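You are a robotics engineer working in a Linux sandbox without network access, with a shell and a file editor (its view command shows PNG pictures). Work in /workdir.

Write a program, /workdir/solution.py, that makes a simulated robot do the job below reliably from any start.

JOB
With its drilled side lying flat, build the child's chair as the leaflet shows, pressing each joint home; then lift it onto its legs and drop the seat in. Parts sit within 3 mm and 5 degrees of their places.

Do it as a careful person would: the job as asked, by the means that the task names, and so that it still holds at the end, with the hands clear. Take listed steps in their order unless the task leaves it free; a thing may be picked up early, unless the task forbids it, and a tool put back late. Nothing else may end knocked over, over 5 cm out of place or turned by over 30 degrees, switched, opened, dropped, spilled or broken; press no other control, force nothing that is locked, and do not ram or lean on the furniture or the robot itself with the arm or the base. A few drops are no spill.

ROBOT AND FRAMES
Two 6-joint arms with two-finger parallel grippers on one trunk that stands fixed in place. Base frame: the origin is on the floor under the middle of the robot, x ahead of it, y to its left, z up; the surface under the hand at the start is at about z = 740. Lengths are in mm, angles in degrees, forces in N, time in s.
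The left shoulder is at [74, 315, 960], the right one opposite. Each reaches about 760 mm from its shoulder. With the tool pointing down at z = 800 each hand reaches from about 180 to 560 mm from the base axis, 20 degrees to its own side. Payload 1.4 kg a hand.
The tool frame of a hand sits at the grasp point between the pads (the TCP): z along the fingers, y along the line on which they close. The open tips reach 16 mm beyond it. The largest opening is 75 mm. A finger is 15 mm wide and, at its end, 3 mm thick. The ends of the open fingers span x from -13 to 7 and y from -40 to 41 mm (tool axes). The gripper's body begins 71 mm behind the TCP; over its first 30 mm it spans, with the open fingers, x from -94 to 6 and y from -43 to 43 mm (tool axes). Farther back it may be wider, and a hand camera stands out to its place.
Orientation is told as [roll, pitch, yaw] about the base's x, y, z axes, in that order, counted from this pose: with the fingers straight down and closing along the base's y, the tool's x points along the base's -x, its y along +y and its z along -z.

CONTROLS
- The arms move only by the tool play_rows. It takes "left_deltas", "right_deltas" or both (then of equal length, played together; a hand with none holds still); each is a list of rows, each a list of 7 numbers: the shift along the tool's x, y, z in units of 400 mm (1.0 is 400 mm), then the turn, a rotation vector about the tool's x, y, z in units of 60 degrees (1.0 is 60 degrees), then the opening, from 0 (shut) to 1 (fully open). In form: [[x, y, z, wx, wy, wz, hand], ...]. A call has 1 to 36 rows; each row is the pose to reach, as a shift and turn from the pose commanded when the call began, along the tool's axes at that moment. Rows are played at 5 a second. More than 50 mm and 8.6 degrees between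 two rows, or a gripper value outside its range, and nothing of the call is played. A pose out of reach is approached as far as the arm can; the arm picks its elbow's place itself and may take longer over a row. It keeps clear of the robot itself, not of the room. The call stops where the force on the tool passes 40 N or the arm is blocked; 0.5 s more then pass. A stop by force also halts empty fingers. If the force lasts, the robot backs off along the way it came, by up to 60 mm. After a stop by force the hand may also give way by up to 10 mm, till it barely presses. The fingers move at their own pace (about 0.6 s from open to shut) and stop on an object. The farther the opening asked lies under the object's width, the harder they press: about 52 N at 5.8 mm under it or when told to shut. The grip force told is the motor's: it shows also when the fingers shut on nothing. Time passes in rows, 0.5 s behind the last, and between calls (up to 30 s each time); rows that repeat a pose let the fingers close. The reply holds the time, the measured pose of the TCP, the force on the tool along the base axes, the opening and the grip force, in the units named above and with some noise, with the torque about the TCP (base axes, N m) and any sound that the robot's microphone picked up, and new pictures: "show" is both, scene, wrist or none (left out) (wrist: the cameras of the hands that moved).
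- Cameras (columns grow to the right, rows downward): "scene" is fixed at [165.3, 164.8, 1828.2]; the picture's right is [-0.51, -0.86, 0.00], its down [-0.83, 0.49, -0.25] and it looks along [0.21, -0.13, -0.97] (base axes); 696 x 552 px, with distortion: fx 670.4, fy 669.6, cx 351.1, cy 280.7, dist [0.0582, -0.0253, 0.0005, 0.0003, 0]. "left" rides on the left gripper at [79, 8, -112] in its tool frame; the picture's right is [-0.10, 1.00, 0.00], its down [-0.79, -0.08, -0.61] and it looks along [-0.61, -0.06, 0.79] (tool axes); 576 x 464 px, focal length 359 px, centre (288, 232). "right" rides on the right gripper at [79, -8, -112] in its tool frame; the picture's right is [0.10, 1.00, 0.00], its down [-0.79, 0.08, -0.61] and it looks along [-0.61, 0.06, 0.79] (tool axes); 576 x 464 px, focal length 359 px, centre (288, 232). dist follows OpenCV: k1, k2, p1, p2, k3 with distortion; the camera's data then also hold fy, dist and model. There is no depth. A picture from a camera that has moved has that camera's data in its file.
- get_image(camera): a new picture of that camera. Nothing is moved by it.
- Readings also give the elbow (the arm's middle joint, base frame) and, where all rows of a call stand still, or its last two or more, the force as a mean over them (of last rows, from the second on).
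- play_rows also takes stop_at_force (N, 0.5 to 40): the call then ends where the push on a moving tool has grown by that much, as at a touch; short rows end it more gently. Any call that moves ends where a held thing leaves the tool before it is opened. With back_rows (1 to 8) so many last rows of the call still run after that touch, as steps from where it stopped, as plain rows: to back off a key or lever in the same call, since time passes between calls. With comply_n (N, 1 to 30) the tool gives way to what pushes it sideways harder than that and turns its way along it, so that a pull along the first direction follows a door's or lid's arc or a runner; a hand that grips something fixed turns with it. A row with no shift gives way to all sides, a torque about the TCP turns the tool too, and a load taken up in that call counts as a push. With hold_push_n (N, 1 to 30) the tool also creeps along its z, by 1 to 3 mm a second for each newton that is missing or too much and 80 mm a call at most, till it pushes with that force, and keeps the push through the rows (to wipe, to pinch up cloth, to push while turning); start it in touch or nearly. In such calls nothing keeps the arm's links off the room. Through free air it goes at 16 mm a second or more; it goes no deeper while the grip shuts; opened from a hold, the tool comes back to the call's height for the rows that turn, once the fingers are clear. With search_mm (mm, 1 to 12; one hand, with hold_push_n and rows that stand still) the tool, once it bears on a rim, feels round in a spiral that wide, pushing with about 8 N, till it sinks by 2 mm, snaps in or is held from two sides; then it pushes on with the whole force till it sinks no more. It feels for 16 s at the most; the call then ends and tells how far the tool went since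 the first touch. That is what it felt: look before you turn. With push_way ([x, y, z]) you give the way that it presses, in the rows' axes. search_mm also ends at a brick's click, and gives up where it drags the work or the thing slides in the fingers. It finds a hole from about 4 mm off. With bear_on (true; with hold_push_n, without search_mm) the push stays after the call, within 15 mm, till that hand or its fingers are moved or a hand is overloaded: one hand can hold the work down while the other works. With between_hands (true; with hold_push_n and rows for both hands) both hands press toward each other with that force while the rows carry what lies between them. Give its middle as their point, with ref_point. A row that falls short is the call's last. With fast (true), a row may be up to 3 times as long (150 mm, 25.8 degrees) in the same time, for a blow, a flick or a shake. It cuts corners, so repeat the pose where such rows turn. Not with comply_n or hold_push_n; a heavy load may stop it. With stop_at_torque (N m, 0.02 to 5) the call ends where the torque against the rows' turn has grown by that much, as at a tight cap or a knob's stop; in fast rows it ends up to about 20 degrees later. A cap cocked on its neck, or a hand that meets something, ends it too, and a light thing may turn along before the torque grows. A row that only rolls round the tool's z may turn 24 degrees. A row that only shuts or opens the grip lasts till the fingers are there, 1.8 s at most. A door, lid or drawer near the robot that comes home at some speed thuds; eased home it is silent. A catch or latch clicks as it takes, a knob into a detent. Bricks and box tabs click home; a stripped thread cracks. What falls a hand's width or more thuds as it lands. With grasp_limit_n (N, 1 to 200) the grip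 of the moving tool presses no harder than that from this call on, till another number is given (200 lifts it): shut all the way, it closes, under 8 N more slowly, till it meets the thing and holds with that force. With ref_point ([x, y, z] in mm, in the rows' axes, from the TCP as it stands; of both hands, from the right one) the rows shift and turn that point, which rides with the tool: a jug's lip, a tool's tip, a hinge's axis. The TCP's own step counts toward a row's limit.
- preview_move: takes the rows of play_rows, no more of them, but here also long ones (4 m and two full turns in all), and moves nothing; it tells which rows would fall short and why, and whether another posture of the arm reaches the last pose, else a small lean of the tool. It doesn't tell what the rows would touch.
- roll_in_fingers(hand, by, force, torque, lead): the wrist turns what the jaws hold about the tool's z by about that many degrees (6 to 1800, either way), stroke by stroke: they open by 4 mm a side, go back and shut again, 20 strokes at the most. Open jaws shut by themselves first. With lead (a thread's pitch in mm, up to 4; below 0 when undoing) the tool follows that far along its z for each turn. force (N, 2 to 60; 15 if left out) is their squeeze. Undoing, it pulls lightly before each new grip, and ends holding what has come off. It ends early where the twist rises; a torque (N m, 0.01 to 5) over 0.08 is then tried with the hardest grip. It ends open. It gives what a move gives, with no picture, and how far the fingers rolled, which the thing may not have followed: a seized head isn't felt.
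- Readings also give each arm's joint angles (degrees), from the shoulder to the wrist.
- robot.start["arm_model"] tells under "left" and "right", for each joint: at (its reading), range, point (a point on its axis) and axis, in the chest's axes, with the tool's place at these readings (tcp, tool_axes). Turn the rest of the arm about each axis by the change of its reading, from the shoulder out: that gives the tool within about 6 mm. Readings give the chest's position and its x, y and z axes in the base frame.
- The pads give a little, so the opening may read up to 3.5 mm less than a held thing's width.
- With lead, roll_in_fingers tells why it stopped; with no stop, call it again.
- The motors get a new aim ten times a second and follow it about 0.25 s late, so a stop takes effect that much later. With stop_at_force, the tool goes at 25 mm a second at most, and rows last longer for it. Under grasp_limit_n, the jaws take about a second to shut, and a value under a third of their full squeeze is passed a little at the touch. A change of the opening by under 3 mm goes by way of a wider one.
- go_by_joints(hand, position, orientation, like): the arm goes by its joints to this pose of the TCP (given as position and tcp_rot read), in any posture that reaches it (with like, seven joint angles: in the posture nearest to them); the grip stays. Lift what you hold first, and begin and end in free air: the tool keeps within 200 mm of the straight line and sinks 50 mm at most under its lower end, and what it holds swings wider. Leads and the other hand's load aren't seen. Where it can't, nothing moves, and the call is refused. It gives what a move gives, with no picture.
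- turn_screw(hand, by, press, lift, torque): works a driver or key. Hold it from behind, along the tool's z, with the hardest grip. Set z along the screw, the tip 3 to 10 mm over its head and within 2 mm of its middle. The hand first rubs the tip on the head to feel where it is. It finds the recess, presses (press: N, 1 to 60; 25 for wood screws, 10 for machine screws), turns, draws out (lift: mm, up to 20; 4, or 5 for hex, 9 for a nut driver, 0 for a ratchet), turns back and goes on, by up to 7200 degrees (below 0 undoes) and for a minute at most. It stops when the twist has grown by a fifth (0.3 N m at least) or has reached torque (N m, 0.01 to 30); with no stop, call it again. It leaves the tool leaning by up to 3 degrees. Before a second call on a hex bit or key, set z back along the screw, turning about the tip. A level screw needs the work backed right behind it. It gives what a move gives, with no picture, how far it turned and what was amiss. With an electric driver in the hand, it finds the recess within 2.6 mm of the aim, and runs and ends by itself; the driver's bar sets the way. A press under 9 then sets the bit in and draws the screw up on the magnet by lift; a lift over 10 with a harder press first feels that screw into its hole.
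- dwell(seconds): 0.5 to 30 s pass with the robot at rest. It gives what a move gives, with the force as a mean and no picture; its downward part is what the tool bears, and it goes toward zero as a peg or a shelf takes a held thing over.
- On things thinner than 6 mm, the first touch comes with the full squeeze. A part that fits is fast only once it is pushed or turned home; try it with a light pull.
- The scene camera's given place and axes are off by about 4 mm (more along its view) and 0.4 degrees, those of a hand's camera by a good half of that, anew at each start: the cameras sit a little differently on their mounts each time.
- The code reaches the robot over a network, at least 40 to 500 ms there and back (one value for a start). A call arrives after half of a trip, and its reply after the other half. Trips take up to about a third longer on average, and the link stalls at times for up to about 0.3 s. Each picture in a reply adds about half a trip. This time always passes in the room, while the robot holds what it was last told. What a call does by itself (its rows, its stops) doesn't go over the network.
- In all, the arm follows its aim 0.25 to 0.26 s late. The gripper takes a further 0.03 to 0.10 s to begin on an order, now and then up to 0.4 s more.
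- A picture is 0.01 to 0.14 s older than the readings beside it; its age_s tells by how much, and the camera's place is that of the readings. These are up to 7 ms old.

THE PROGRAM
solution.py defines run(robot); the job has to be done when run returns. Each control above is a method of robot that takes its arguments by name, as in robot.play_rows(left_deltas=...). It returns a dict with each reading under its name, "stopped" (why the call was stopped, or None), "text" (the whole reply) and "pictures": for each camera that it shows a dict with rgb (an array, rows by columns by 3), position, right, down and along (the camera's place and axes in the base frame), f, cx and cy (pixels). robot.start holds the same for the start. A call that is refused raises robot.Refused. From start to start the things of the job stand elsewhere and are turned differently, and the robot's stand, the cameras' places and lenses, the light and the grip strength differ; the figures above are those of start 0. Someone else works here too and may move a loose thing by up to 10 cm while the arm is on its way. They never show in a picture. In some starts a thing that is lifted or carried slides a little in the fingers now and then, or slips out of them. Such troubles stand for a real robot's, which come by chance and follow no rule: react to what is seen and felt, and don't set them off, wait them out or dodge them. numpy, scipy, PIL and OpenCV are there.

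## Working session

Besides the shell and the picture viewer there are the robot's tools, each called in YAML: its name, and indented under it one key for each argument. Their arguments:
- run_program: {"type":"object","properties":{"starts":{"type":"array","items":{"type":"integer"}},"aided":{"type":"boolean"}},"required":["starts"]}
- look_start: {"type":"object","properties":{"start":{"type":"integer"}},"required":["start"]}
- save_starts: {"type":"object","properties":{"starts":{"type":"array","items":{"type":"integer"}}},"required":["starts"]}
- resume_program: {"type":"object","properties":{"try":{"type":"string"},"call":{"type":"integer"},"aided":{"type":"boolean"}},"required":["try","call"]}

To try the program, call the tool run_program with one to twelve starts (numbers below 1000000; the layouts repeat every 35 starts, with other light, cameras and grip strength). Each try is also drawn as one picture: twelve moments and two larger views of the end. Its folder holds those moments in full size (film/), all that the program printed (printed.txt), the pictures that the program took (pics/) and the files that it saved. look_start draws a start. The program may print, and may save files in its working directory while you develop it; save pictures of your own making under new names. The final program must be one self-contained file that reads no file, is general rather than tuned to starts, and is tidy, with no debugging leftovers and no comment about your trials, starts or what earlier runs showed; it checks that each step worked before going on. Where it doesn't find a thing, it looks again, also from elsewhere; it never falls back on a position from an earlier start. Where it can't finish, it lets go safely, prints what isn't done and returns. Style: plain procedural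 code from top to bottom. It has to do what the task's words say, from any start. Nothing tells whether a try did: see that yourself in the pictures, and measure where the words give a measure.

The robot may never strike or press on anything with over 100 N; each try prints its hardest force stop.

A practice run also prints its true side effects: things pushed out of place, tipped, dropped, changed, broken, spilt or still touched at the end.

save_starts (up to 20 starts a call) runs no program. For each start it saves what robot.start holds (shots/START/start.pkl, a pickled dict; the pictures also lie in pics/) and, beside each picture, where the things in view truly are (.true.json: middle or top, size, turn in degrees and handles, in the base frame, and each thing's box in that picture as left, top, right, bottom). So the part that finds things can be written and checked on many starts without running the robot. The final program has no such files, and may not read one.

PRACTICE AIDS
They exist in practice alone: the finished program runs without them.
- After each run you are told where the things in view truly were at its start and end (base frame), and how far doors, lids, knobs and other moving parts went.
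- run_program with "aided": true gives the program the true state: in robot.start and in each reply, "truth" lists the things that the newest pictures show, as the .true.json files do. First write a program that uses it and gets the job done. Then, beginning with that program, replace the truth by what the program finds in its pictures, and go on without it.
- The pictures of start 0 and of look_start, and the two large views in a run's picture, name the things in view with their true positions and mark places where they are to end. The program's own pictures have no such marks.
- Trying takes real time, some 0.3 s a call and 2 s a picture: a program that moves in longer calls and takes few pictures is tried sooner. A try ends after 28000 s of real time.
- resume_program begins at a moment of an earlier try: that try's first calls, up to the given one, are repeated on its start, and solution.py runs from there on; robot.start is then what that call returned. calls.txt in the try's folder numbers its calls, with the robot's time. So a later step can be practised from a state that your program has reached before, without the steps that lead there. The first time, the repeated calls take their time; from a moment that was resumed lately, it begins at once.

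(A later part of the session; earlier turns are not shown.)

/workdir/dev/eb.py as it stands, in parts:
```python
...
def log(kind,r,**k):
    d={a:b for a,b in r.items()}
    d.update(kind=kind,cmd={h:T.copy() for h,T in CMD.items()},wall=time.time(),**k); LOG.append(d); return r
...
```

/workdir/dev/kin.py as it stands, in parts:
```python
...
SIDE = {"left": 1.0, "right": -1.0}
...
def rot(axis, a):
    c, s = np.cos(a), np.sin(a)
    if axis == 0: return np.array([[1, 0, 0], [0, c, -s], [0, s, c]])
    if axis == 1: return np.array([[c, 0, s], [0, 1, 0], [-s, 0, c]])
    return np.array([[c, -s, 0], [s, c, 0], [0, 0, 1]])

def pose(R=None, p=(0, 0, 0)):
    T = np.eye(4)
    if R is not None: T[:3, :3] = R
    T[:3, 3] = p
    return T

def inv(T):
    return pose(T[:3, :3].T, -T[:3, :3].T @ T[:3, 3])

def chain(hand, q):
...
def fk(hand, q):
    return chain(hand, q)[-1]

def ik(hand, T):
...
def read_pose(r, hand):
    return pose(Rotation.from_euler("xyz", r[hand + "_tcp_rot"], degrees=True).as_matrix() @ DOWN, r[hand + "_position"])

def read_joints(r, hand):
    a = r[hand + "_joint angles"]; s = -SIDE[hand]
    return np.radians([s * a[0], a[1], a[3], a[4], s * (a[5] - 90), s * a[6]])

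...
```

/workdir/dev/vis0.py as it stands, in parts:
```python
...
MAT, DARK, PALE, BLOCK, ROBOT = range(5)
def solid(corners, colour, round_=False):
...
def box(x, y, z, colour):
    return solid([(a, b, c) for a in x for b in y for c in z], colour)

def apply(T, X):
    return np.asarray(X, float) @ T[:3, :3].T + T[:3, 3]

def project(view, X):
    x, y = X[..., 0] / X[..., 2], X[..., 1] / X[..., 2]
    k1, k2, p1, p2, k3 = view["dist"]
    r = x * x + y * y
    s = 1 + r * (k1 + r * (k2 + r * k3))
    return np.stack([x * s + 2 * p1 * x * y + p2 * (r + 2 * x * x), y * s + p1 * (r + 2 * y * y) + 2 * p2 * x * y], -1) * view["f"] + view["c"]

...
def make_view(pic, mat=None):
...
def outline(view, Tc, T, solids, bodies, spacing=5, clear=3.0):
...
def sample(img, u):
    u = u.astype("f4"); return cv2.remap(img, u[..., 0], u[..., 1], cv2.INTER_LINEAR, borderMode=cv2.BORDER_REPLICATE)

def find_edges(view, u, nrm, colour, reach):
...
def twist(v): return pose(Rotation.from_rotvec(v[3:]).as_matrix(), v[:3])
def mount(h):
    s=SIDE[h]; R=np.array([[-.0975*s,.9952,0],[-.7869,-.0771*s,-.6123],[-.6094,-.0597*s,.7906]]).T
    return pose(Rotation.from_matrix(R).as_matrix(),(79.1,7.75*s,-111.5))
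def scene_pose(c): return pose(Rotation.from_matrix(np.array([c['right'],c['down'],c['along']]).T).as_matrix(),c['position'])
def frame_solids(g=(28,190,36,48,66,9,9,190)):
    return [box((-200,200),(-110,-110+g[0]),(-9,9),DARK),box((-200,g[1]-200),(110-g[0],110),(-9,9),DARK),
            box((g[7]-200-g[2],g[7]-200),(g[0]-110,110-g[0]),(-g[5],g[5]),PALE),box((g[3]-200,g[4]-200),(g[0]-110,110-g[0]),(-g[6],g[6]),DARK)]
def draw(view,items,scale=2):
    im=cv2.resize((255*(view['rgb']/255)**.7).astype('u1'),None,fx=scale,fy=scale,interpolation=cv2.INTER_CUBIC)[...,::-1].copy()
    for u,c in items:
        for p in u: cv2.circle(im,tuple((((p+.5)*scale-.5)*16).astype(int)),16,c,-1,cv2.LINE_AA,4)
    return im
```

View /workdir/v/m.png

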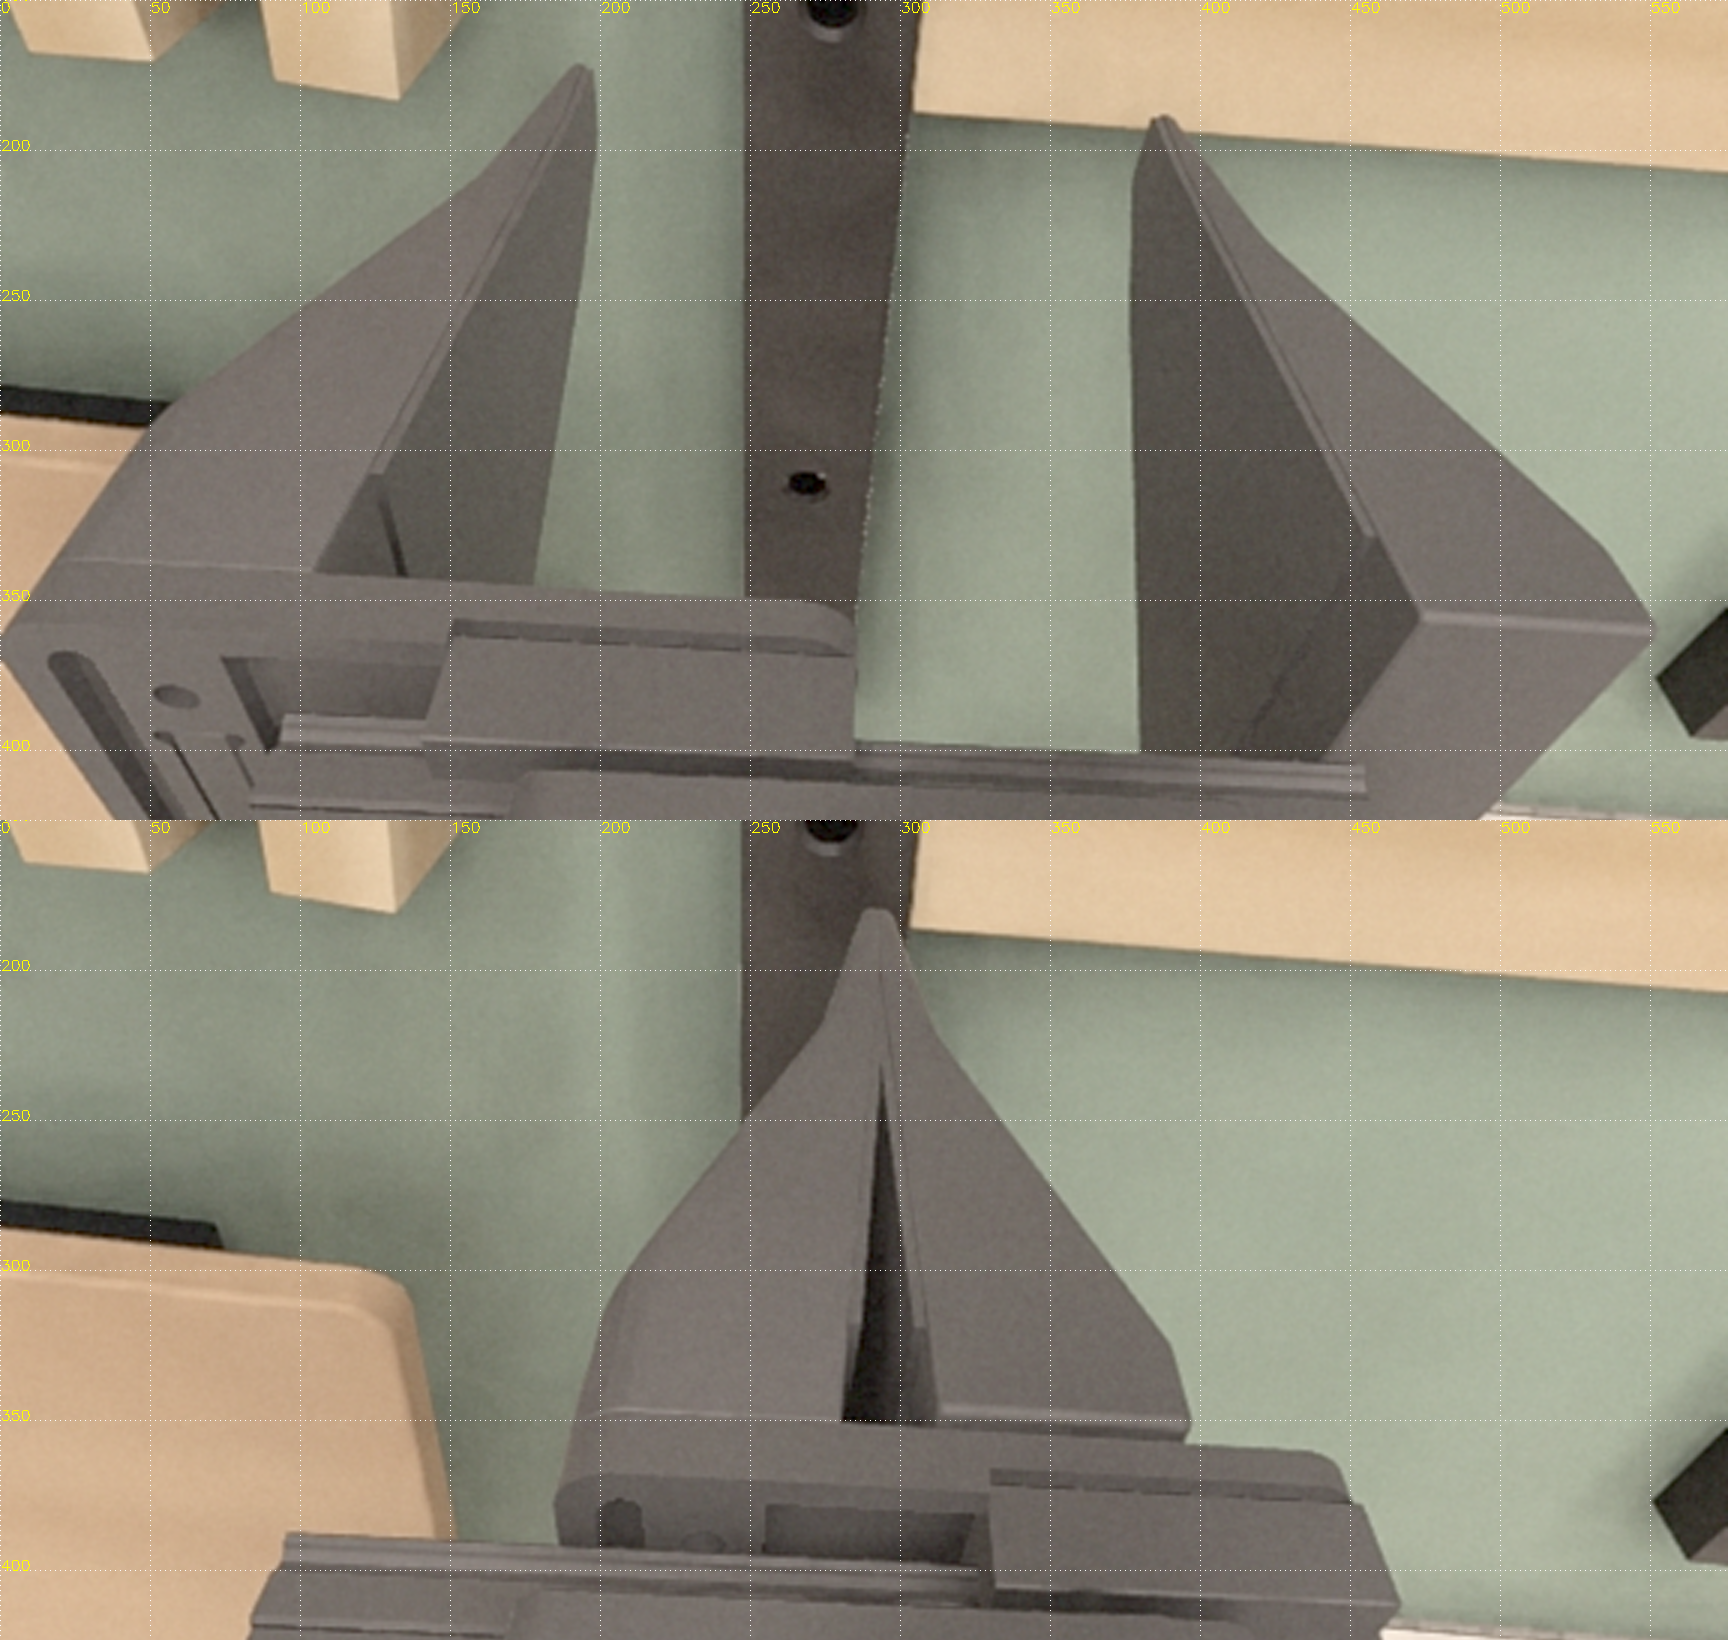

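```bash
cd /workdir/dev; python3 - <<'E'
from vis0 import *
np.set_printoptions(precision=1,suppress=True)
M=mount('right')
def ray(u): return M[:3,:3]@np.array([(u[0]-288)/359.1,(u[1]-232)/359.1,1])
for s,a,b in [(-1,(193,171.5),(290,180)),(-1,(160,208),(274,218)),(-1,(50,292),(203,307)),(-1,(19,337),(195,347)),(-1,(105,340),(281,350)),(-1,(128,307),(286,318)),(-1,(0,362),(185,375)),(-1,(275,352),(442,362)),(1,(388,188.5),(295,180)),(1,(422,230),(312,221)),(1,(535,333),(390,324)),(1,(552,359),(397,350)),(1,(474,355),(313,347))]:
    t=np.linalg.lstsq(np.c_[ray(a),-ray(b)],[0,s*37.45,0],rcond=None); print(M[:3,3]+t[0][1]*ray(b),t[1]**.5)
for s,u in [(-1,(198,176)),(-1,(199,190)),(-1,(196,230)),(-1,(178,345)),(1,(383,190)),(1,(377,215)),(1,(377,260)),(1,(380,400)),(-1,(160,245)),(1,(420,255))]:
    r=ray(u); print(s,u,M[:3,3]+r*(s*37.45-M[1,3])/r[1])
E
cat > f1.py <<'E'
from vis0 import *
import pickle,sys
from scipy.optimize import least_squares
np.set_printoptions(precision=2,suppress=True,linewidth=200)
def fingers(gap):
    out=[box((-96,8),(-45,45),(-140,-68),ROBOT), box((-20,-2),(-28-gap/2,42-gap/2),(-75,-53),ROBOT)]
    for s in(-1,1):
        out.append(solid([(x,s*(y+gap/2),z) for x,ys,z in [(9,(-2,5),20),(-12,(-2,5),16),(0,(-2,29),-58),(-70,(-2,29),-58)] for y in ys],ROBOT))
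    return out
def fit(view,Tc,TF,extra,Ttool,sig,rng):
    FS=frame_solids(); Tc0=Tc
    def bodies(Tc): return [(T,FS) for T in TF]+([(Tc@inv(Tc0)@Ttool,extra)] if extra else [])
    def pts(Tc,sp=5):
        o=[outline(view,Tc,T,FS,bodies(Tc),sp) for T in TF]
        return np.vstack([apply(T,a[0][:,:3]) for T,a in zip(TF,o)]),np.vstack([a[1] for a in o]),np.vstack([a[2] for a in o]),np.vstack([np.c_[a[0],np.full(len(a[0]),k)] for k,a in enumerate(o)])
    def J(X):
        return np.stack([(project(view,apply(inv(twist(e*1e-4)),X))-project(view,X))/1e-4 for e in np.eye(6)],-1)
    for k,sc in ((7,1),(5,.4),(4,.15)):
        W,u,n,E=pts(Tc,12); Jx=J(apply(inv(Tc),W)); d=rng.normal(size=(2500,6))*sig*sc; d[0]=0
        U=u+np.einsum('nij,kj->kni',Jx,d); r=np.arange(len(u)); c=E[:,6].astype(int)
        s=(sample(view['kind'],U-k*n)[:,r,c]*(1-sample(view['kind'],U+k*n)[:,r,c])).sum(1)
        Tc=Tc@twist(d[s.argmax()])
    for reach in (12,8,5,3,2):
        W,u,n,E=pts(Tc); t,g=find_edges(view,u,n,E[:,6].astype(int),reach)
        A=np.c_[np.einsum('ni,nij->nj',n,J(apply(inv(Tc),W))),np.ones(len(u))]; w=g*1.
        for it in range(8):
            H=A.T@(A*w[:,None])+np.diag(np.r_[1/sig**2,4]); x=np.linalg.solve(H,A.T@(w*t)); res=t-A@x; w=g/(1+(res/max(reach/2/(1+it),.4))**2)
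        Tc=Tc@twist(x[:6])
    ok=g&(abs(res)<1.5)
    return Tc,dict(E=E[ok],u=(u+t[:,None]*n)[ok],n=n[ok]),(len(u),ok.mean().round(2),res[ok].std().round(2),x[6].round(2)),draw(view,[(u[ok],(0,255,0)),(u[~ok],(0,0,255))],1)
if __name__=='__main__':
  rng=np.random.default_rng(0)
  L=pickle.load(open('../runs/004_start0/log.pkl','rb'))
  sc=L[3]['pictures']['scene']; v=make_view(sc); Ts=scene_pose(sc); TF=[]
  for T in (pose(rot(2,.05),(425,5,749)),pose(None,(378,262,749))):
    Tc,_,st,_=fit(v,Ts,[T],None,None,np.array([2,2,2,.003,.003,.01]),rng); print(st); T=Ts@inv(Tc)@T; print(T); TF.append(T)
  TF=[pose(rot(2,np.arctan2(T[1,0],T[0,0])),(*T[:2,3],749)) for T in TF]
  obs=[];ims=[]
  for i,d in enumerate(L):
    for h in SIDE:
        if h not in d['pictures'] or i<4: continue
        v=make_view(d['pictures'][h]); Tt=read_pose(d,h)
        try: Tc,o,st,im=fit(v,Tt@mount(h),TF,fingers(d[h+'_finger_gap']),Tt,np.array([6,6,6,.04,.04,.04]),rng)
        except Exception as e: print(e); continue
        dq=np.degrees(ik(h,Tc@inv(mount(h)))-read_joints(d,h)) if ik(h,Tc@inv(mount(h))) is not None else 0
        if i%3==0: print(i,h[0],*st,dq)
        ims.append(cv2.resize(im,None,fx=.6,fy=.6,interpolation=cv2.INTER_AREA))
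        obs.append(dict(o,i=i,h=h,Tc=Tc,st=st))
  pickle.dump((TF,obs),open('obs0.pkl','wb'))
  cv2.imwrite('../v/m.png',np.vstack([np.hstack(ims[k:k+5]) for k in (0,5,32,37)]))
E
time python3 f1.py
```

```text
[ 9.7 -0.2 11.7] [0.1]
[  9.3  -5.6 -13.9] [0.3]
[  7.2 -22.2 -51.7] [1.2]
[  8.6 -21.5 -64.2] [0.]
[ 10.9  -2.6 -65.3] [0.]
[  9.7  -1.4 -55.5] [0.2]
[  7.4 -22.5 -70.3] [0.6]
[ 10.6  33.6 -65.8] [0.1]
[ 9.3  1.9 12.8] [0.2]
[ 10.3   7.  -15.2] [0.1]
[  9.8  24.3 -55.4] [0.]
[  9.9  24.2 -62.9] [0.]
[ 10.3   4.6 -63.7] [0.3]
-1 (198, 176) [  3.9 -37.5  18.9]
-1 (199, 190) [ -3.  -37.5  19.2]
-1 (196, 230) [-16.5 -37.5   9. ]
-1 (178, 345) [-40.1 -37.5 -31.1]
1 (383, 190) [ 8.3 37.5 12.6]
1 (377, 215) [-2.7 37.5 10.9]
1 (377, 260) [-14.5  37.5  -4. ]
1 (380, 400) [-43.7  37.5 -46.5]
-1 (160, 245) [ 10.7 -37.5 -33.4]
1 (420, 255) [ 13.6  37.5 -32.6]
(261, np.float64(0.98), np.float64(0.53), np.float64(-0.17))
[[  1.    -0.06  -0.   423.69]
 [  0.06   1.     0.01   2.37]
 [  0.    -0.01   1.   751.35]
 [  0.     0.     0.     1.  ]]
(275, np.float64(0.85), np.float64(0.52), np.float64(-0.15))
[[  1.    -0.01   0.   376.43]
 [  0.01   1.     0.   261.52]
 [ -0.    -0.     1.   754.32]
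 [  0.     0.     0.     1.  ]]
6 l 407 0.74 0.59 -0.82 [ 3.33  0.55 -0.1   0.01  2.46  4.62]
9 l 349 0.92 0.38 -0.38 [ 0.54  0.9  -2.07  2.66  1.01  1.88]
12 l 429 0.96 0.52 -0.41 [ 1.24  2.02 -3.31  2.93 -0.07  2.26]
15 l 458 0.78 0.34 -0.55 [ 0.3   0.68 -1.37  1.58  0.29  1.54]
18 l 337 0.91 0.47 -0.58 [2.08 0.11 0.52 0.09 0.61 3.36]
21 l 340 0.92 0.45 -0.64 [-0.22 -1.41  0.11  0.63  0.56  1.39]
24 l 513 0.82 0.58 -0.75 [ 0.98  0.75 -1.16  2.14 -0.17  2.03]
27 l 484 0.83 0.52 -0.35 [ 0.18  1.23 -1.64  1.64  0.37  1.39]
30 l 229 0.37 0.29 -1.61 [ 7.16 -2.81  8.18 -6.58  8.    4.12]
36 l 372 0.24 0.06 -0.32 [  7.02  -2.87  14.73 -15.93  11.6    0.97]
39 l 74 1.0 0.05 -0.04 [ 0.59 -2.59  2.94  1.09 -0.34  1.72]
42 r 504 0.79 0.49 -0.49 [-1.47  1.9  -1.82  1.89  0.71 -3.3 ]
45 r 406 0.85 0.41 -0.37 [-0.71  2.9  -4.27  3.61  1.36 -2.45]
48 r 480 0.87 0.55 -0.66 [-0.6   2.   -2.48  2.88  1.31 -2.36]
51 r 402 0.99 0.39 -0.47 [-0.99  2.03 -2.62  2.59  1.23 -2.7 ]
54 r 405 0.84 0.39 -0.42 [-0.7   2.56 -3.54  2.71  1.35 -2.27]
57 r 503 0.84 0.5 -0.69 [-0.97  3.16 -4.82  3.92  1.29 -2.87]
60 r 380 0.74 0.51 -0.59 [-0.49  3.64 -5.33  4.34  2.04 -1.96]
63 r 454 0.82 0.52 -0.45 [-0.23  1.89 -2.41  2.78  1.59 -2.15]
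69 r 739 0.11 0.4 -0.31 [ -4.47  -2.65  16.54 -18.31  -9.05   1.27]
75 r 1172 0.07 0.27 -0.07 [ -5.23  -1.79  15.38 -18.79 -11.42   0.53]
78 r 47 1.0 0.1 -0.07 [ 1.01 -4.71  7.84 -1.83  4.04 -0.45]
real	0m21.019s
user	0m15.764s
sys	0m0.679s
```

View /workdir/v/m.png

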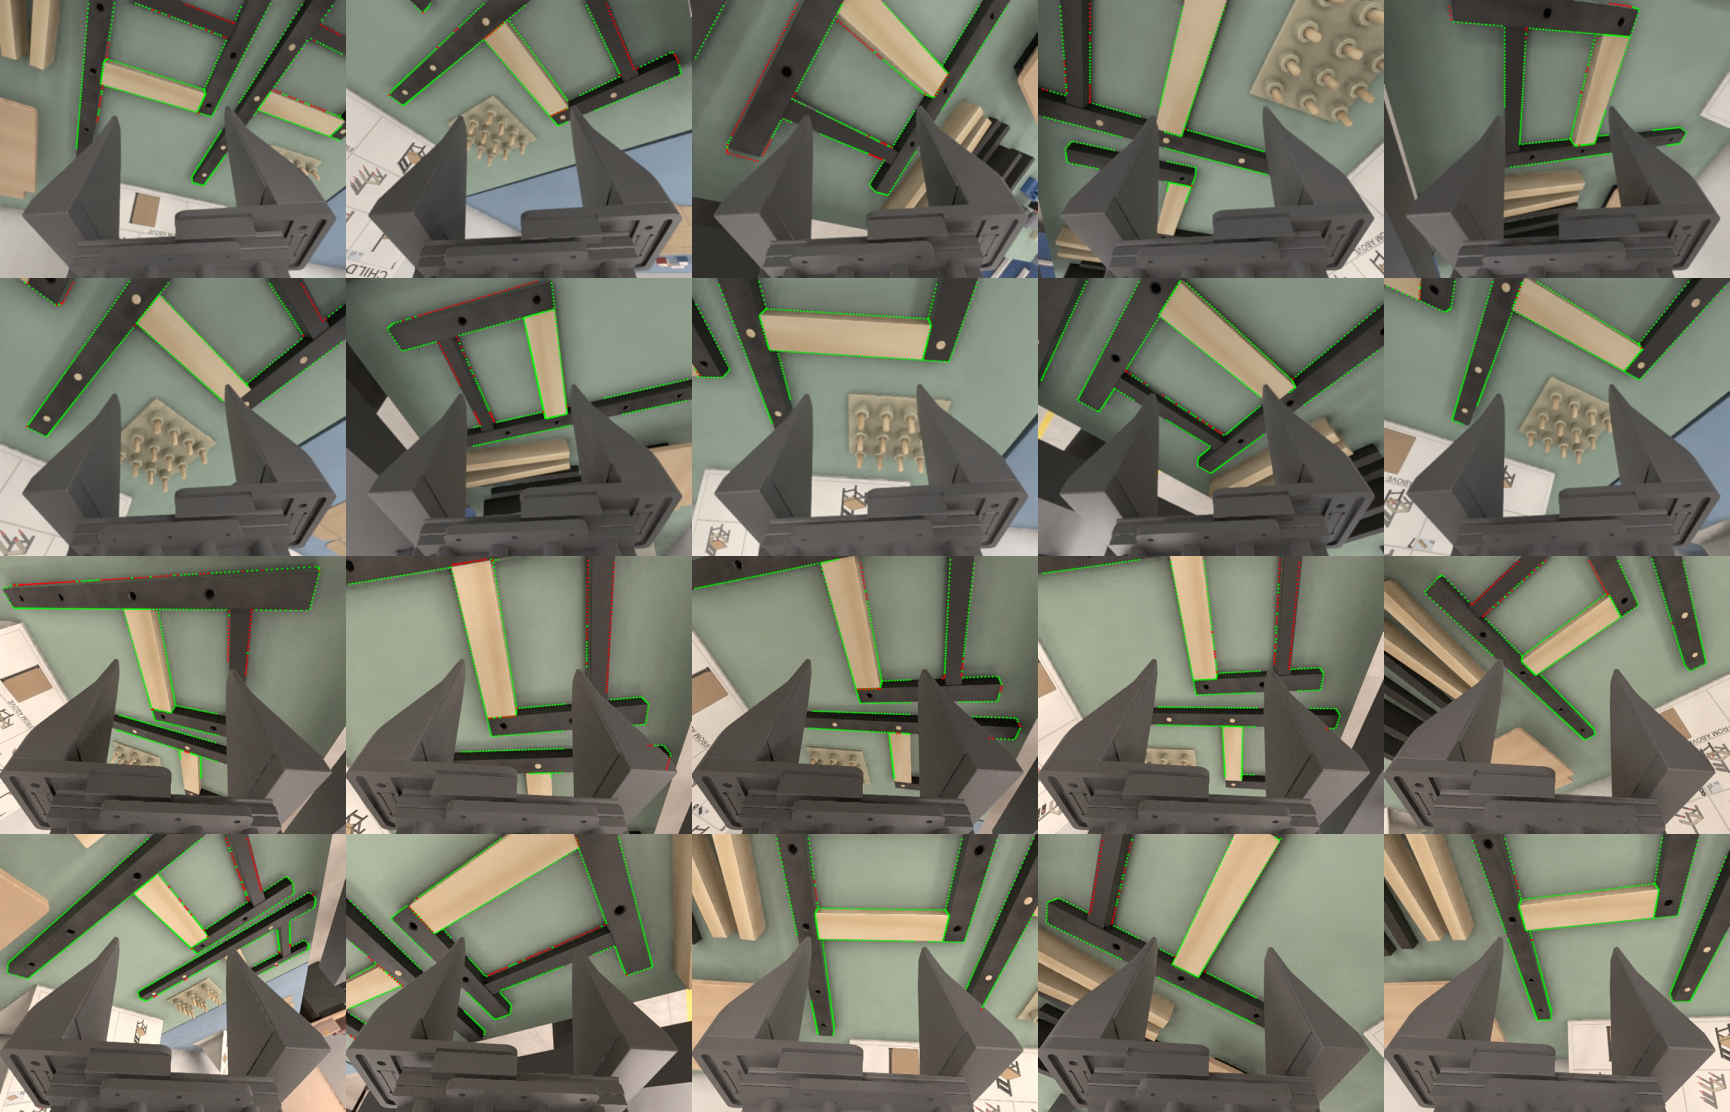

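```bash
cd /workdir/dev; sed -i 's/ok=g&(abs(res)<1.5)/ok=g\&(abs(res)<3.5)/; s/for reach in (12,8,5,3,2)/for reach in (12,8,5,4,4)/' f1.py; python3 f1.py >/dev/null; cat > f2.py <<'E'
from vis0 import *
import pickle
np.set_printoptions(precision=2,suppress=True,linewidth=200)
TF,obs=pickle.load(open('obs0.pkl','rb'))
L=pickle.load(open('../runs/004_start0/log.pkl','rb'))
obs=[o for o in obs if (4<=o['i']<28 or 41<=o['i']<65) and o['st'][1]>.8]; print(len(obs))
FS=frame_solids(); view=dict(f=np.array([359.1]*2),c=np.array([287.5,231.5]),dist=np.zeros(5))
D0=np.array([[s['corners'].min(0),s['corners'].max(0)] for s in FS])
bits=np.array([(a,b,c) for a in(0,1) for b in(0,1) for c in(0,1)])
def res(o,g,c):
    D=D0+g[:24].reshape(4,2,3); C=np.stack([D[:,bits[:,k],k] for k in range(3)],-1)
    E=o['E']; k,i,j=E[:,7:10].astype(int).T; X=C[k,i]+E[:,10:11]*(C[k,j]-C[k,i])
    Tc=o['Tc']@twist(c*(1,1,1,.01,.01,.01)); Ms=np.array([inv(Tc)@TF[0],inv(Tc)@TF[1]@twist(g[24:30]*(1,1,1,.01,.01,.01))])[E[:,11].astype(int)]
    Xc=np.einsum('nij,nj->ni',Ms[:,:3,:3],X)+Ms[:,:3,3]
    n=o['n']; N=np.c_[n,-(n*Xc[:,:2]).sum(1)/Xc[:,2]]; ln=np.linalg.norm(N,axis=1); Nl=np.einsum('nij,ni->nj',Ms[:,:3,:3],N)
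    shrink=g[30:34][k]*(abs(Nl).sum(1)-ln)*359/Xc[:,2]
    hh=int(o['h']=='left')
    return ((project(view,Xc*(1+g[40+hh]/359,1+g[40+hh]/359,1))+g[34:36]-o['u'])*n).sum(1)-shrink+g[36+hh+2*(k==2)]
ng=42; g=np.zeros(ng); cs=np.zeros((len(obs),6)); pr=np.full(ng,.01); pr[[0,1,2,3,5,10]]=1e6
for it in range(5):
    N=ng+6*len(obs);H=np.zeros((N,N));b=np.zeros(N);al=[]
    for m,o in enumerate(obs):
        r=res(o,g,cs[m]); J=np.array([res(o,g+e*1e-3,cs[m])-r for e in np.eye(ng)]+[res(o,g,cs[m]+e*1e-3)-r for e in np.eye(6)]).T*1e3
        w=1/(1+(r/(1 if it<2 else .3))**2); ix=np.r_[:ng,ng+6*m:ng+6*m+6]; H[np.ix_(ix,ix)]+=J.T@(J*w[:,None]); b[ix]+=J.T@(w*r); al.append(r); o['H']=(J.T@(J*w[:,None]))[ng:,ng:]
    H[:ng,:ng]+=np.diag(pr); b[:ng]+=pr*g; x=-np.linalg.solve(H,b); g+=x[:ng]; cs+=x[ng:].reshape(-1,6); print(np.median(abs(np.concatenate(al)))*1.48)
print((D0+g[:24].reshape(4,2,3)).transpose(0,2,1).reshape(4,6)); print('B',g[24:30],'round',g[30:34],'c',g[34:36],'dil',g[36:40],'f',g[40:])
for o,c in zip(obs,cs): o['Tc']=o['Tc']@twist(c*(1,1,1,.01,.01,.01))
pickle.dump((TF,obs),open('obs1.pkl','wb'))
# holes: rectify
acc=[]
xs=np.arange(-210,210,.25);ys=np.arange(-120,120,.25);X,Y=np.meshgrid(xs,ys)
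for F,T in enumerate([TF[0],TF[1]@twist(g[24:30]*(1,1,1,.01,.01,.01))]):
  for hx,hy in [(-115,-96),(-28,-96),(86,-96),(170,-96),(-115,96),(-28,96)]:
    a=np.arange(-9,9.01,.2);X,Y=np.meshgrid(a,a);cc=[]
    for o in obs:
        P=apply(inv(o['Tc'])@T,np.stack([X+hx,Y+hy,X*0+9],-1)); u=project(view,P)
        if u.min()<0 or u[...,0].max()>575 or (u[...,1].max()>170 and not(u[...,0].min()>210 and u[...,0].max()<370 and u[...,1].max()<330)): continue
        cc.append(sample(L[o['i']]['pictures'][o['h']]['rgb'].astype('f4'),u).mean(2))
    if not cc: continue
    im=np.median(cc,0); acc.append(im/im.max()*255); m=(im>im.max()*.6) if F else (im<np.median(im)*.55)
    print(F,len(cc),(X[m].mean()+hx).round(2),(Y[m].mean()+hy).round(2),np.sqrt(m.sum()*.04/np.pi).round(2))
cv2.imwrite('../v/m.png',np.hstack(acc))
E
time python3 f2.py
```

```text
48
0.9058175273115231
0.26448696585809534
0.2511988294807816
0.20661383707164052
0.18676454977683993
[[-200.    200.   -110.    -82.16   -9.      9.  ]
 [-199.86  -10.24   82.19  110.     -7.91    8.37]
 [ -46.11  -10.12  -82.12   82.22   -6.81    8.13]
 [-154.   -135.5   -80.16   85.98   -2.69    3.72]]
B [ 0.52  0.16  0.16 -0.03  0.04 -0.01] round [ 0.36 -0.98  0.35 -6.52] c [ 0.3  -0.13] dil [-0.26 -0.39  0.01  0.02] f [0.5  0.17]
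0 15 -115.38 -95.38 4.24
0 23 -28.81 -95.46 3.98
0 11 84.25 -95.51 3.65
0 6 167.01 -95.71 3.49
0 20 -115.18 96.36 4.52
0 29 -28.87 96.05 4.15
1 4 -115.48 -96.04 4.49
1 15 -28.21 -96.04 4.41
1 22 85.12 -95.89 4.44
1 9 168.26 -95.86 4.77
1 5 -115.44 96.4 4.35
1 7 -27.93 96.46 4.36[ WARN:0@3.836] global loadsave.cpp:1063 imwrite_ Unsupported depth image for selected encoder is fallbacked to CV_8U.

real	0m4.053s
user	0m7.323s
sys	0m0.111s
```

View /workdir/v/m.png

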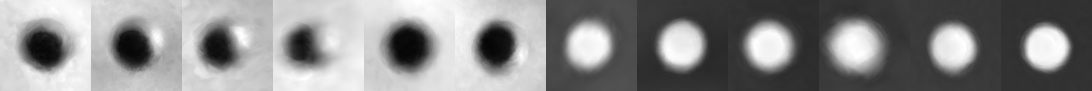

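```bash
cd /workdir/dev; sed -i 's/g=(28,190,36,48,66,9,9,190)/g=(28,190,36,46,64,8,6,190)/' vis0.py; sed -i 's/ok=g&(abs(res)<3.5)/ok=g\&(abs(res)<2)/' f1.py; python3 f1.py >/dev/null; sed -i 's/pr\[\[0,1,2,3,5,10\]\]/pr[[0,1,2,3,5,10,30,31,32,33,19,22,40,41]]/' f2.py; python3 f2.py 2>/dev/null| tail -n +5 | tr '\n' ';'; echo
cat > f3.py <<'E'
from vis0 import *
import pickle
from scipy.optimize import least_squares
np.set_printoptions(precision=2,suppress=True,linewidth=200)
TF,obs=pickle.load(open('obs1.pkl','rb'))
L=pickle.load(open('../runs/004_start0/log.pkl','rb'))
AX=[2,1,1,1,0,2]
def grav(h,q):
    C=chain(h,q); ms=[(1,1.3,(0,0,132)),(2,.9,(-55,0,122)),(3,.45,(0,0,55)),(4,.35,(0,0,10)),(5,.6,(10,0,75))]
    return np.array([sum(np.cross(C[i][:3,AX[i]],apply(C[k],p)-C[i][:3,3])[2]*-9.81e-3*m for k,m,p in ms if k>=i) for i in range(6)])
def lg(T): return np.r_[T[:3,3],Rotation.from_matrix(T[:3,:3]).as_rotvec()*100]
for o in obs:
    h=o['h']; d=L[o['i']]; o['q']=ik(h,read_pose(d,h)); o['g']=grav(h,o['q']); o['dir']=np.sign(o['q']-read_joints(L[o['i']-1],h))
    o['W']=np.linalg.cholesky(np.linalg.inv(np.linalg.inv(o['H'])*1.0+np.diag([.15]*3+[.07]*3)**2)).T
def run(use):
  def f(x,full=False):
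    out=[];raw=[]
    for o in obs:
        h=o['h']; p=x[3:].reshape(2,-1)[int(h=='left')]
        q=o['q']+np.radians(p[:6]+p[6:12]*o['g']*use[0]+p[12:18]*np.tanh(o['g']/.05)*use[1]+p[18:24]*o['dir']*use[2]+p[24:30]*o['q']*use[3])
        B=pose(None,(60,300*SIDE[h],919))
        T=twist(np.r_[x[:2],0,0,0,x[2]/100])@B@twist(p[36:42]*(1,1,1,.01,.01,.01)*use[4])@inv(B)@fk(h,q)@mount(h)@twist(p[30:36]*(1,1,1,.01,.01,.01))
        e=lg(inv(o['Tc'])@T); out.append(o['W']@e); M=mount(h)@twist(p[30:36]*(1,1,1,.01,.01,.01)); raw.append(lg(M@inv(o['Tc'])@T@inv(M)))
    if full: return np.array(raw)
    return np.r_[np.concatenate(out),x[:3]/5,x[3:]/np.tile([3]*6+[1]*24+[2]*3+[.5]*3+[2]*6,2)]
  s=least_squares(f,np.zeros(3+84),loss='soft_l1',max_nfev=8); print(use,s.cost,f(s.x,True).std(0),s.x[:3]); return s.x[3:].reshape(2,7,6).transpose(1,0,2).reshape(7,12)
for u in [(0,0,0,0,0),(1,0,0,0,0),(1,1,0,0,0),(1,0,1,0,0),(1,0,0,1,0),(1,0,0,0,1),(1,1,1,1,1)]:
    x=run(u)
    if sum(u) in(1,5): print(x)
E
time python3 f3.py
```

```text
0.18755823377449157;0.17552441731491325;[[-200.    200.   -110.    -82.19   -9.      9.  ]; [-199.9   -10.09   81.96  110.     -8.53    9.09]; [ -46.15  -10.22  -81.96   82.02   -6.55    8.16]; [-154.57 -135.44  -82.     82.     -6.93    7.6 ]];B [ 0.55 -0.26  0.34  0.06  0.02 -0.08] round [0. 0. 0. 0.] c [ 0.04 -0.45] dil [-0.4  -0.54 -0.03 -0.03] f [-0.  0.];0 15 -115.49 -95.26 4.19;0 23 -29.04 -95.33 3.98;0 11 83.69 -95.44 3.59;0 7 166.47 -95.94 3.68;0 20 -115.22 96.24 4.55;0 29 -28.94 95.7 4.12;1 4 -115.27 -96.42 4.53;1 15 -28.24 -96.15 4.31;1 22 84.82 -96.18 4.43;1 9 167.73 -96.35 4.77;1 5 -115.4 95.95 4.34;1 7 -28.05 96.11 4.34;Traceback (most recent call last):
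  File "/workdir/dev/f3.py", line 13, in <module>
    h=o['h']; d=L[o['i']]; o['q']=ik(h,read_pose(d,h)); o['g']=grav(h,o['q']); o['dir']=np.sign(o['q']-read_joints(L[o['i']-1],h))
                                                                                                       ~~~~~~~~~~~^^^^^^^^^^^^^^^
  File "/workdir/dev/kin.py", line 64, in read_joints
    a = r[hand + "_joint angles"]; s = -SIDE[hand]
        ~^^^^^^^^^^^^^^^^^^^^^^^^
KeyError: 'left_joint angles'

real	0m0.913s
user	0m0.656s
sys	0m0.107s
```

```bash
cd /workdir/dev; sed -i "s/L\[o\['i'\]-1\]/L[o['i']-1-(o['i']==4)]/" f3.py; export OMP_NUM_THREADS=1; time python3 f3.py
```

```text
(0, 0, 0, 0, 0) 928.2917238658478 [2.21 1.72 1.49 0.61 0.63 0.34] [3.05 0.37 0.19]
(1, 0, 0, 0, 0) 911.2018731037292 [2.22 1.61 1.74 0.5  0.6  0.34] [2.08 0.28 0.25]
[[-0.68  1.65 -0.2   2.08  1.3  -2.05  0.72  0.39 -0.28  1.82  0.48  1.94]
 [ 0.   -0.02 -0.27  0.75 -0.19 -0.    0.    0.09 -0.31  1.45 -0.16 -0.01]
 [-0.    0.   -0.    0.    0.   -0.   -0.   -0.   -0.   -0.   -0.   -0.  ]
 [ 0.   -0.    0.   -0.    0.   -0.    0.   -0.   -0.   -0.    0.   -0.  ]
 [-0.   -0.   -0.    0.   -0.    0.   -0.    0.   -0.    0.    0.    0.  ]
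 [-0.71  0.61  0.47 -0.11  0.21 -0.21  0.45 -0.16 -0.74  1.02  0.03  0.66]
 [-0.   -0.   -0.   -0.   -0.    0.    0.    0.    0.    0.    0.    0.  ]]
(1, 1, 0, 0, 0) 1480.12171617871 [2.51 2.46 2.45 1.1  0.81 0.38] [0.83 0.02 0.09]
(1, 0, 1, 0, 0) 861.4114180873019 [1.39 1.36 1.77 0.75 0.56 0.71] [1.3  0.06 0.36]
(1, 0, 0, 1, 0) 1670.73378848741 [2.35 2.92 1.97 1.39 0.96 0.87] [0.49 0.01 0.16]
(1, 0, 0, 0, 1) 1913.9564306688026 [2.81 3.62 1.95 1.63 1.08 0.59] [0.5  0.02 0.18]
(1, 1, 1, 1, 1) 2465.837013902249 [2.19 3.6  2.11 1.51 1.09 2.05] [ 0.18 -0.03 -0.03]
[[-0.36  0.05 -0.    0.2   0.77 -0.69 -0.06 -0.03 -0.01  0.27 -0.27  0.58]
 [ 0.    0.09 -0.01  0.    0.01 -0.    0.    0.03 -0.01  0.04 -0.01 -0.  ]
 [ 0.    0.05 -0.    0.02  0.1  -0.04 -0.   -0.03 -0.01  0.14 -0.14 -0.  ]
 [-0.25 -0.08  0.15 -0.02  0.09  0.09 -0.47  0.16  0.02 -0.09  0.07 -0.07]
 [-0.29 -0.03 -0.04  0.26 -0.02  0.16 -0.15  0.02 -0.05  0.24 -0.01 -0.02]
 [-0.09  0.03 -0.    0.02 -0.02 -0.39  0.08 -0.01 -0.1   0.2   0.01  0.29]
 [ 0.13 -0.07  0.03 -0.23 -0.17 -0.21  0.05  0.04  0.07  0.11 -0.17 -0.03]]
real	1m50.088s
user	1m40.790s
sys	0m0.124s
```

```bash
cd /workdir/dev; export OMP_NUM_THREADS=1; python3 - <<'E'
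s=open('f3.py').read(); s=s[:s.index("  s=least_squares")]+'''  return f
f=run((1,1,1,1,1)); x0=np.zeros(87); x0[3:9]=[-.7,1.6,-.2,2,1.3,-2];x0[45:51]=[.7,.4,-.3,1.8,.5,1.9]
r=f(x0); J=np.array([f(x0+e*1e-3)-r for e in np.eye(87)]).T*1e3
for u in [(0,0,0,0,0),(1,0,0,0,0),(1,1,0,0,0),(1,0,1,0,0),(1,0,0,1,0),(1,0,0,0,1),(1,1,1,0,0),(1,1,1,1,1)]:
    m=np.r_[1,1,1,np.tile(np.repeat([1,u[0],u[1],u[2],u[3],1,u[4]],6),2)]>0; w=np.ones(len(r))
    for it in range(30):
        d=np.zeros(87); d[m]=-np.linalg.lstsq(J[:,m]*w[:,None],r*w,rcond=None)[0]; e=r+J@d; w=(1+(e/2)**2)**-.25
    print(u,(2*(np.sqrt(1+e*e)-1)).sum().round(),f(x0+d,True).std(0),d[:3])
    if sum(u)>=3: print((x0+d)[3:].reshape(2,7,6).transpose(1,0,2).reshape(7,12))
    if u==(1,1,1,0,0): xb=x0+d
for o in obs[::2]:
    h=o['h'];p=xb[3:].reshape(2,-1)[int(h=='left')]
    T=inv(twist(np.r_[xb[:2],0,0,0,xb[2]/100]))@o['Tc']@inv(mount(h)@twist(p[30:36]*(1,1,1,.01,.01,.01)))
    print(h[0],np.degrees(ik(h,T)-o['q'])-p[:6],o['g'][1:],o['dir'].astype(int))
'''
open('f3.py','w').write(s)
E
time python3 f3.py
```

```text
(0, 0, 0, 0, 0) 1014.0 [1.08 1.28 1.29 0.63 0.66 0.34] [12.36 -1.59  0.37]
(1, 0, 0, 0, 0) 774.0 [0.93 1.08 1.17 0.53 0.57 0.35] [11.86 -3.39  0.34]
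(1, 1, 0, 0, 0) 762.0 [0.92 1.07 1.17 0.54 0.58 0.36] [11.86 -3.32  0.31]
(1, 0, 1, 0, 0) 556.0 [0.75 0.99 1.17 0.51 0.54 0.29] [10.59 -2.95  0.41]
(1, 0, 0, 1, 0) 698.0 [0.89 1.01 1.17 0.51 0.54 0.33] [10.26 -2.79  0.33]
(1, 0, 0, 0, 1) 583.0 [0.74 0.85 1.04 0.44 0.49 0.35] [10.75 -1.27  0.49]
(1, 1, 1, 0, 0) 537.0 [0.72 0.95 1.18 0.51 0.55 0.29] [10.53 -2.82  0.41]
[[ 0.35  0.18 -0.74  1.92  1.28 -1.27  0.19 -0.7  -0.43  1.29  0.33  1.75]
 [ 0.    0.01  0.13  0.54  0.23 -0.03 -0.    0.08  0.19  0.83  1.21 -0.04]
 [ 0.    0.02 -0.08  0.12  0.05 -0.14 -0.   -0.08 -0.05  0.05 -0.05  0.  ]
 [-0.13 -0.01 -0.   -0.01 -0.03 -0.02 -0.13  0.03 -0.03 -0.01 -0.05 -0.01]
 [ 0.    0.    0.    0.    0.    0.    0.    0.    0.    0.    0.    0.  ]
 [-1.12  0.62  2.76  0.29  0.08  0.14  0.35 -0.15 -3.01  0.18  0.31  0.23]
 [ 0.    0.    0.    0.    0.    0.    0.    0.    0.    0.    0.    0.  ]]
(1, 1, 1, 1, 1) 291.0 [0.53 0.78 1.04 0.42 0.46 0.27] [10.21 -1.39  0.7 ]
[[-0.09 -1.16  0.4   2.58  1.09 -1.44 -0.1   0.09  0.04  1.68  0.41  1.64]
 [-0.    0.13 -0.04  0.45  0.22 -0.01  0.    0.08 -0.01  0.53 -0.09  0.01]
 [ 0.   -0.13  0.04  0.09  0.07 -0.04  0.    0.01  0.    0.09  0.02  0.03]
 [-0.13 -0.01  0.   -0.01 -0.03 -0.02 -0.09 -0.   -0.03 -0.01 -0.06 -0.05]
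 [ 0.13 -0.41 -0.06 -0.23 -0.01 -0.01 -0.09 -0.27 -0.01 -0.08 -0.64 -0.01]
 [-1.33  1.58  1.35  0.21  0.11  0.17  1.   -0.27 -3.12 -0.01  0.19  0.07]
 [ 0.63  1.15 -5.17 -0.23 -0.44 -0.02  0.53 -1.41 -1.99  0.   -1.51 -0.03]]
l [-0.42 -0.14  2.11 -0.74 -0.6  -0.49] [ 8.62  4.58 -0.   -0.06  0.  ] [-1  1 -1  1 -1 -1]
l [ 0.04  0.86  1.09 -0.39 -0.05 -0.01] [ 5.    4.27  0.64  0.17 -0.03] [-1  1  1 -1 -1  1]
l [-0.43  0.8   0.68  0.48 -0.46 -0.42] [ 6.84  4.57  0.2   0.15 -0.02] [-1 -1 -1 -1 -1 -1]
l [-0.09  0.51  1.09 -0.07 -0.34 -0.32] [ 7.59  4.71  0.14  0.03 -0.  ] [-1  1 -1 -1  1  1]
l [-0.19  1.13  0.17  0.51 -0.4  -0.43] [ 9.35  4.54 -0.02  0.06  0.  ] [-1  1 -1  1 -1  1]
l [-0.03  0.64  0.81  0.23 -0.53 -0.03] [ 6.92  4.69  0.52 -0.1   0.01] [-1  1  1 -1  1  1]
l [ 0.01  0.5   1.25 -0.25 -0.11 -0.13] [ 6.97  4.69  0.09  0.05 -0.  ] [-1  1 -1 -1 -1  1]
l [-0.49  0.82  0.66  0.54 -0.48 -0.57] [ 4.95  4.91  0.31  0.17 -0.02] [-1  1 -1  1 -1  1]
l [-0.27  0.27  1.36 -0.3  -0.27 -0.35] [ 7.43  4.65  0.03 -0.02  0.  ] [-1  1 -1  1 -1  1]
l [-0.22  0.43  1.45 -0.65 -0.36 -0.53] [ 9.52  4.41 -0.21  0.05 -0.01] [-1  1 -1  1 -1  1]
l [-0.    0.32  1.16 -0.07 -0.46 -0.15] [ 7.3   4.62  0.27 -0.14  0.02] [-1  1  1 -1  1  1]
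l [-0.03  0.25  1.44 -0.37 -0.37 -0.22] [ 7.62  4.76  0.15 -0.05  0.01] [-1  1 -1 -1  1 -1]
r [-0.04 -0.02  0.76 -0.02  0.07  0.14] [ 8.62  4.74  0.19 -0.    0.01] [ 1  1 -1 -1 -1 -1]
r [ 0.05  1.02 -0.89  0.52 -0.21 -0.31] [10.41  4.43 -0.18 -0.08  0.  ] [-1  1 -1  1 -1 -1]
r [-0.24 -0.06  0.9  -0.2  -0.11 -0.09] [ 9.32  4.67  0.04 -0.07  0.01] [ 1  1 -1  1 -1 -1]
r [ 0.13 -0.19  0.8  -0.05  0.12  0.09] [ 7.78  4.66  0.1   0.2  -0.02] [-1  1  1 -1 -1 -1]
r [0.25 0.09 0.36 0.11 0.14 0.12] [ 9.42  4.59 -0.03  0.04 -0.  ] [-1  1 -1  1  1  1]
r [0.05 0.09 0.52 0.15 0.14 0.16] [ 8.73  4.69  0.08  0.01 -0.  ] [ 1 -1  1 -1  1 -1]
r [ 0.34 -0.35  1.02 -0.05  0.38  0.19] [ 4.88  4.97  0.48  0.09 -0.01] [-1 -1  1 -1 -1 -1]
r [0.19 0.14 0.48 0.05 0.   0.08] [ 8.91  4.59  0.05 -0.01  0.  ] [-1 -1  1  1  1  1]
r [-0.2   0.27  0.17  0.28  0.04 -0.1 ] [ 9.88  4.6  -0.02  0.01 -0.  ] [ 1  1  1 -1 -1 -1]
r [-0.16  0.13  0.49  0.3  -0.04  0.08] [ 8.14  4.66  0.33 -0.04  0.01] [ 1  1  1 -1 -1 -1]
r [-0.13  0.06  0.68  0.03 -0.14 -0.05] [ 7.04  4.71  0.17 -0.11  0.01] [ 1 -1  1 -1  1 -1]
r [0.15 0.29 0.18 0.38 0.02 0.1 ] [ 8.76  4.57  0.08 -0.03  0.  ] [-1  1 -1  1 -1 -1]
real	0m3.557s
user	0m3.286s
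sys	0m0.149s
```

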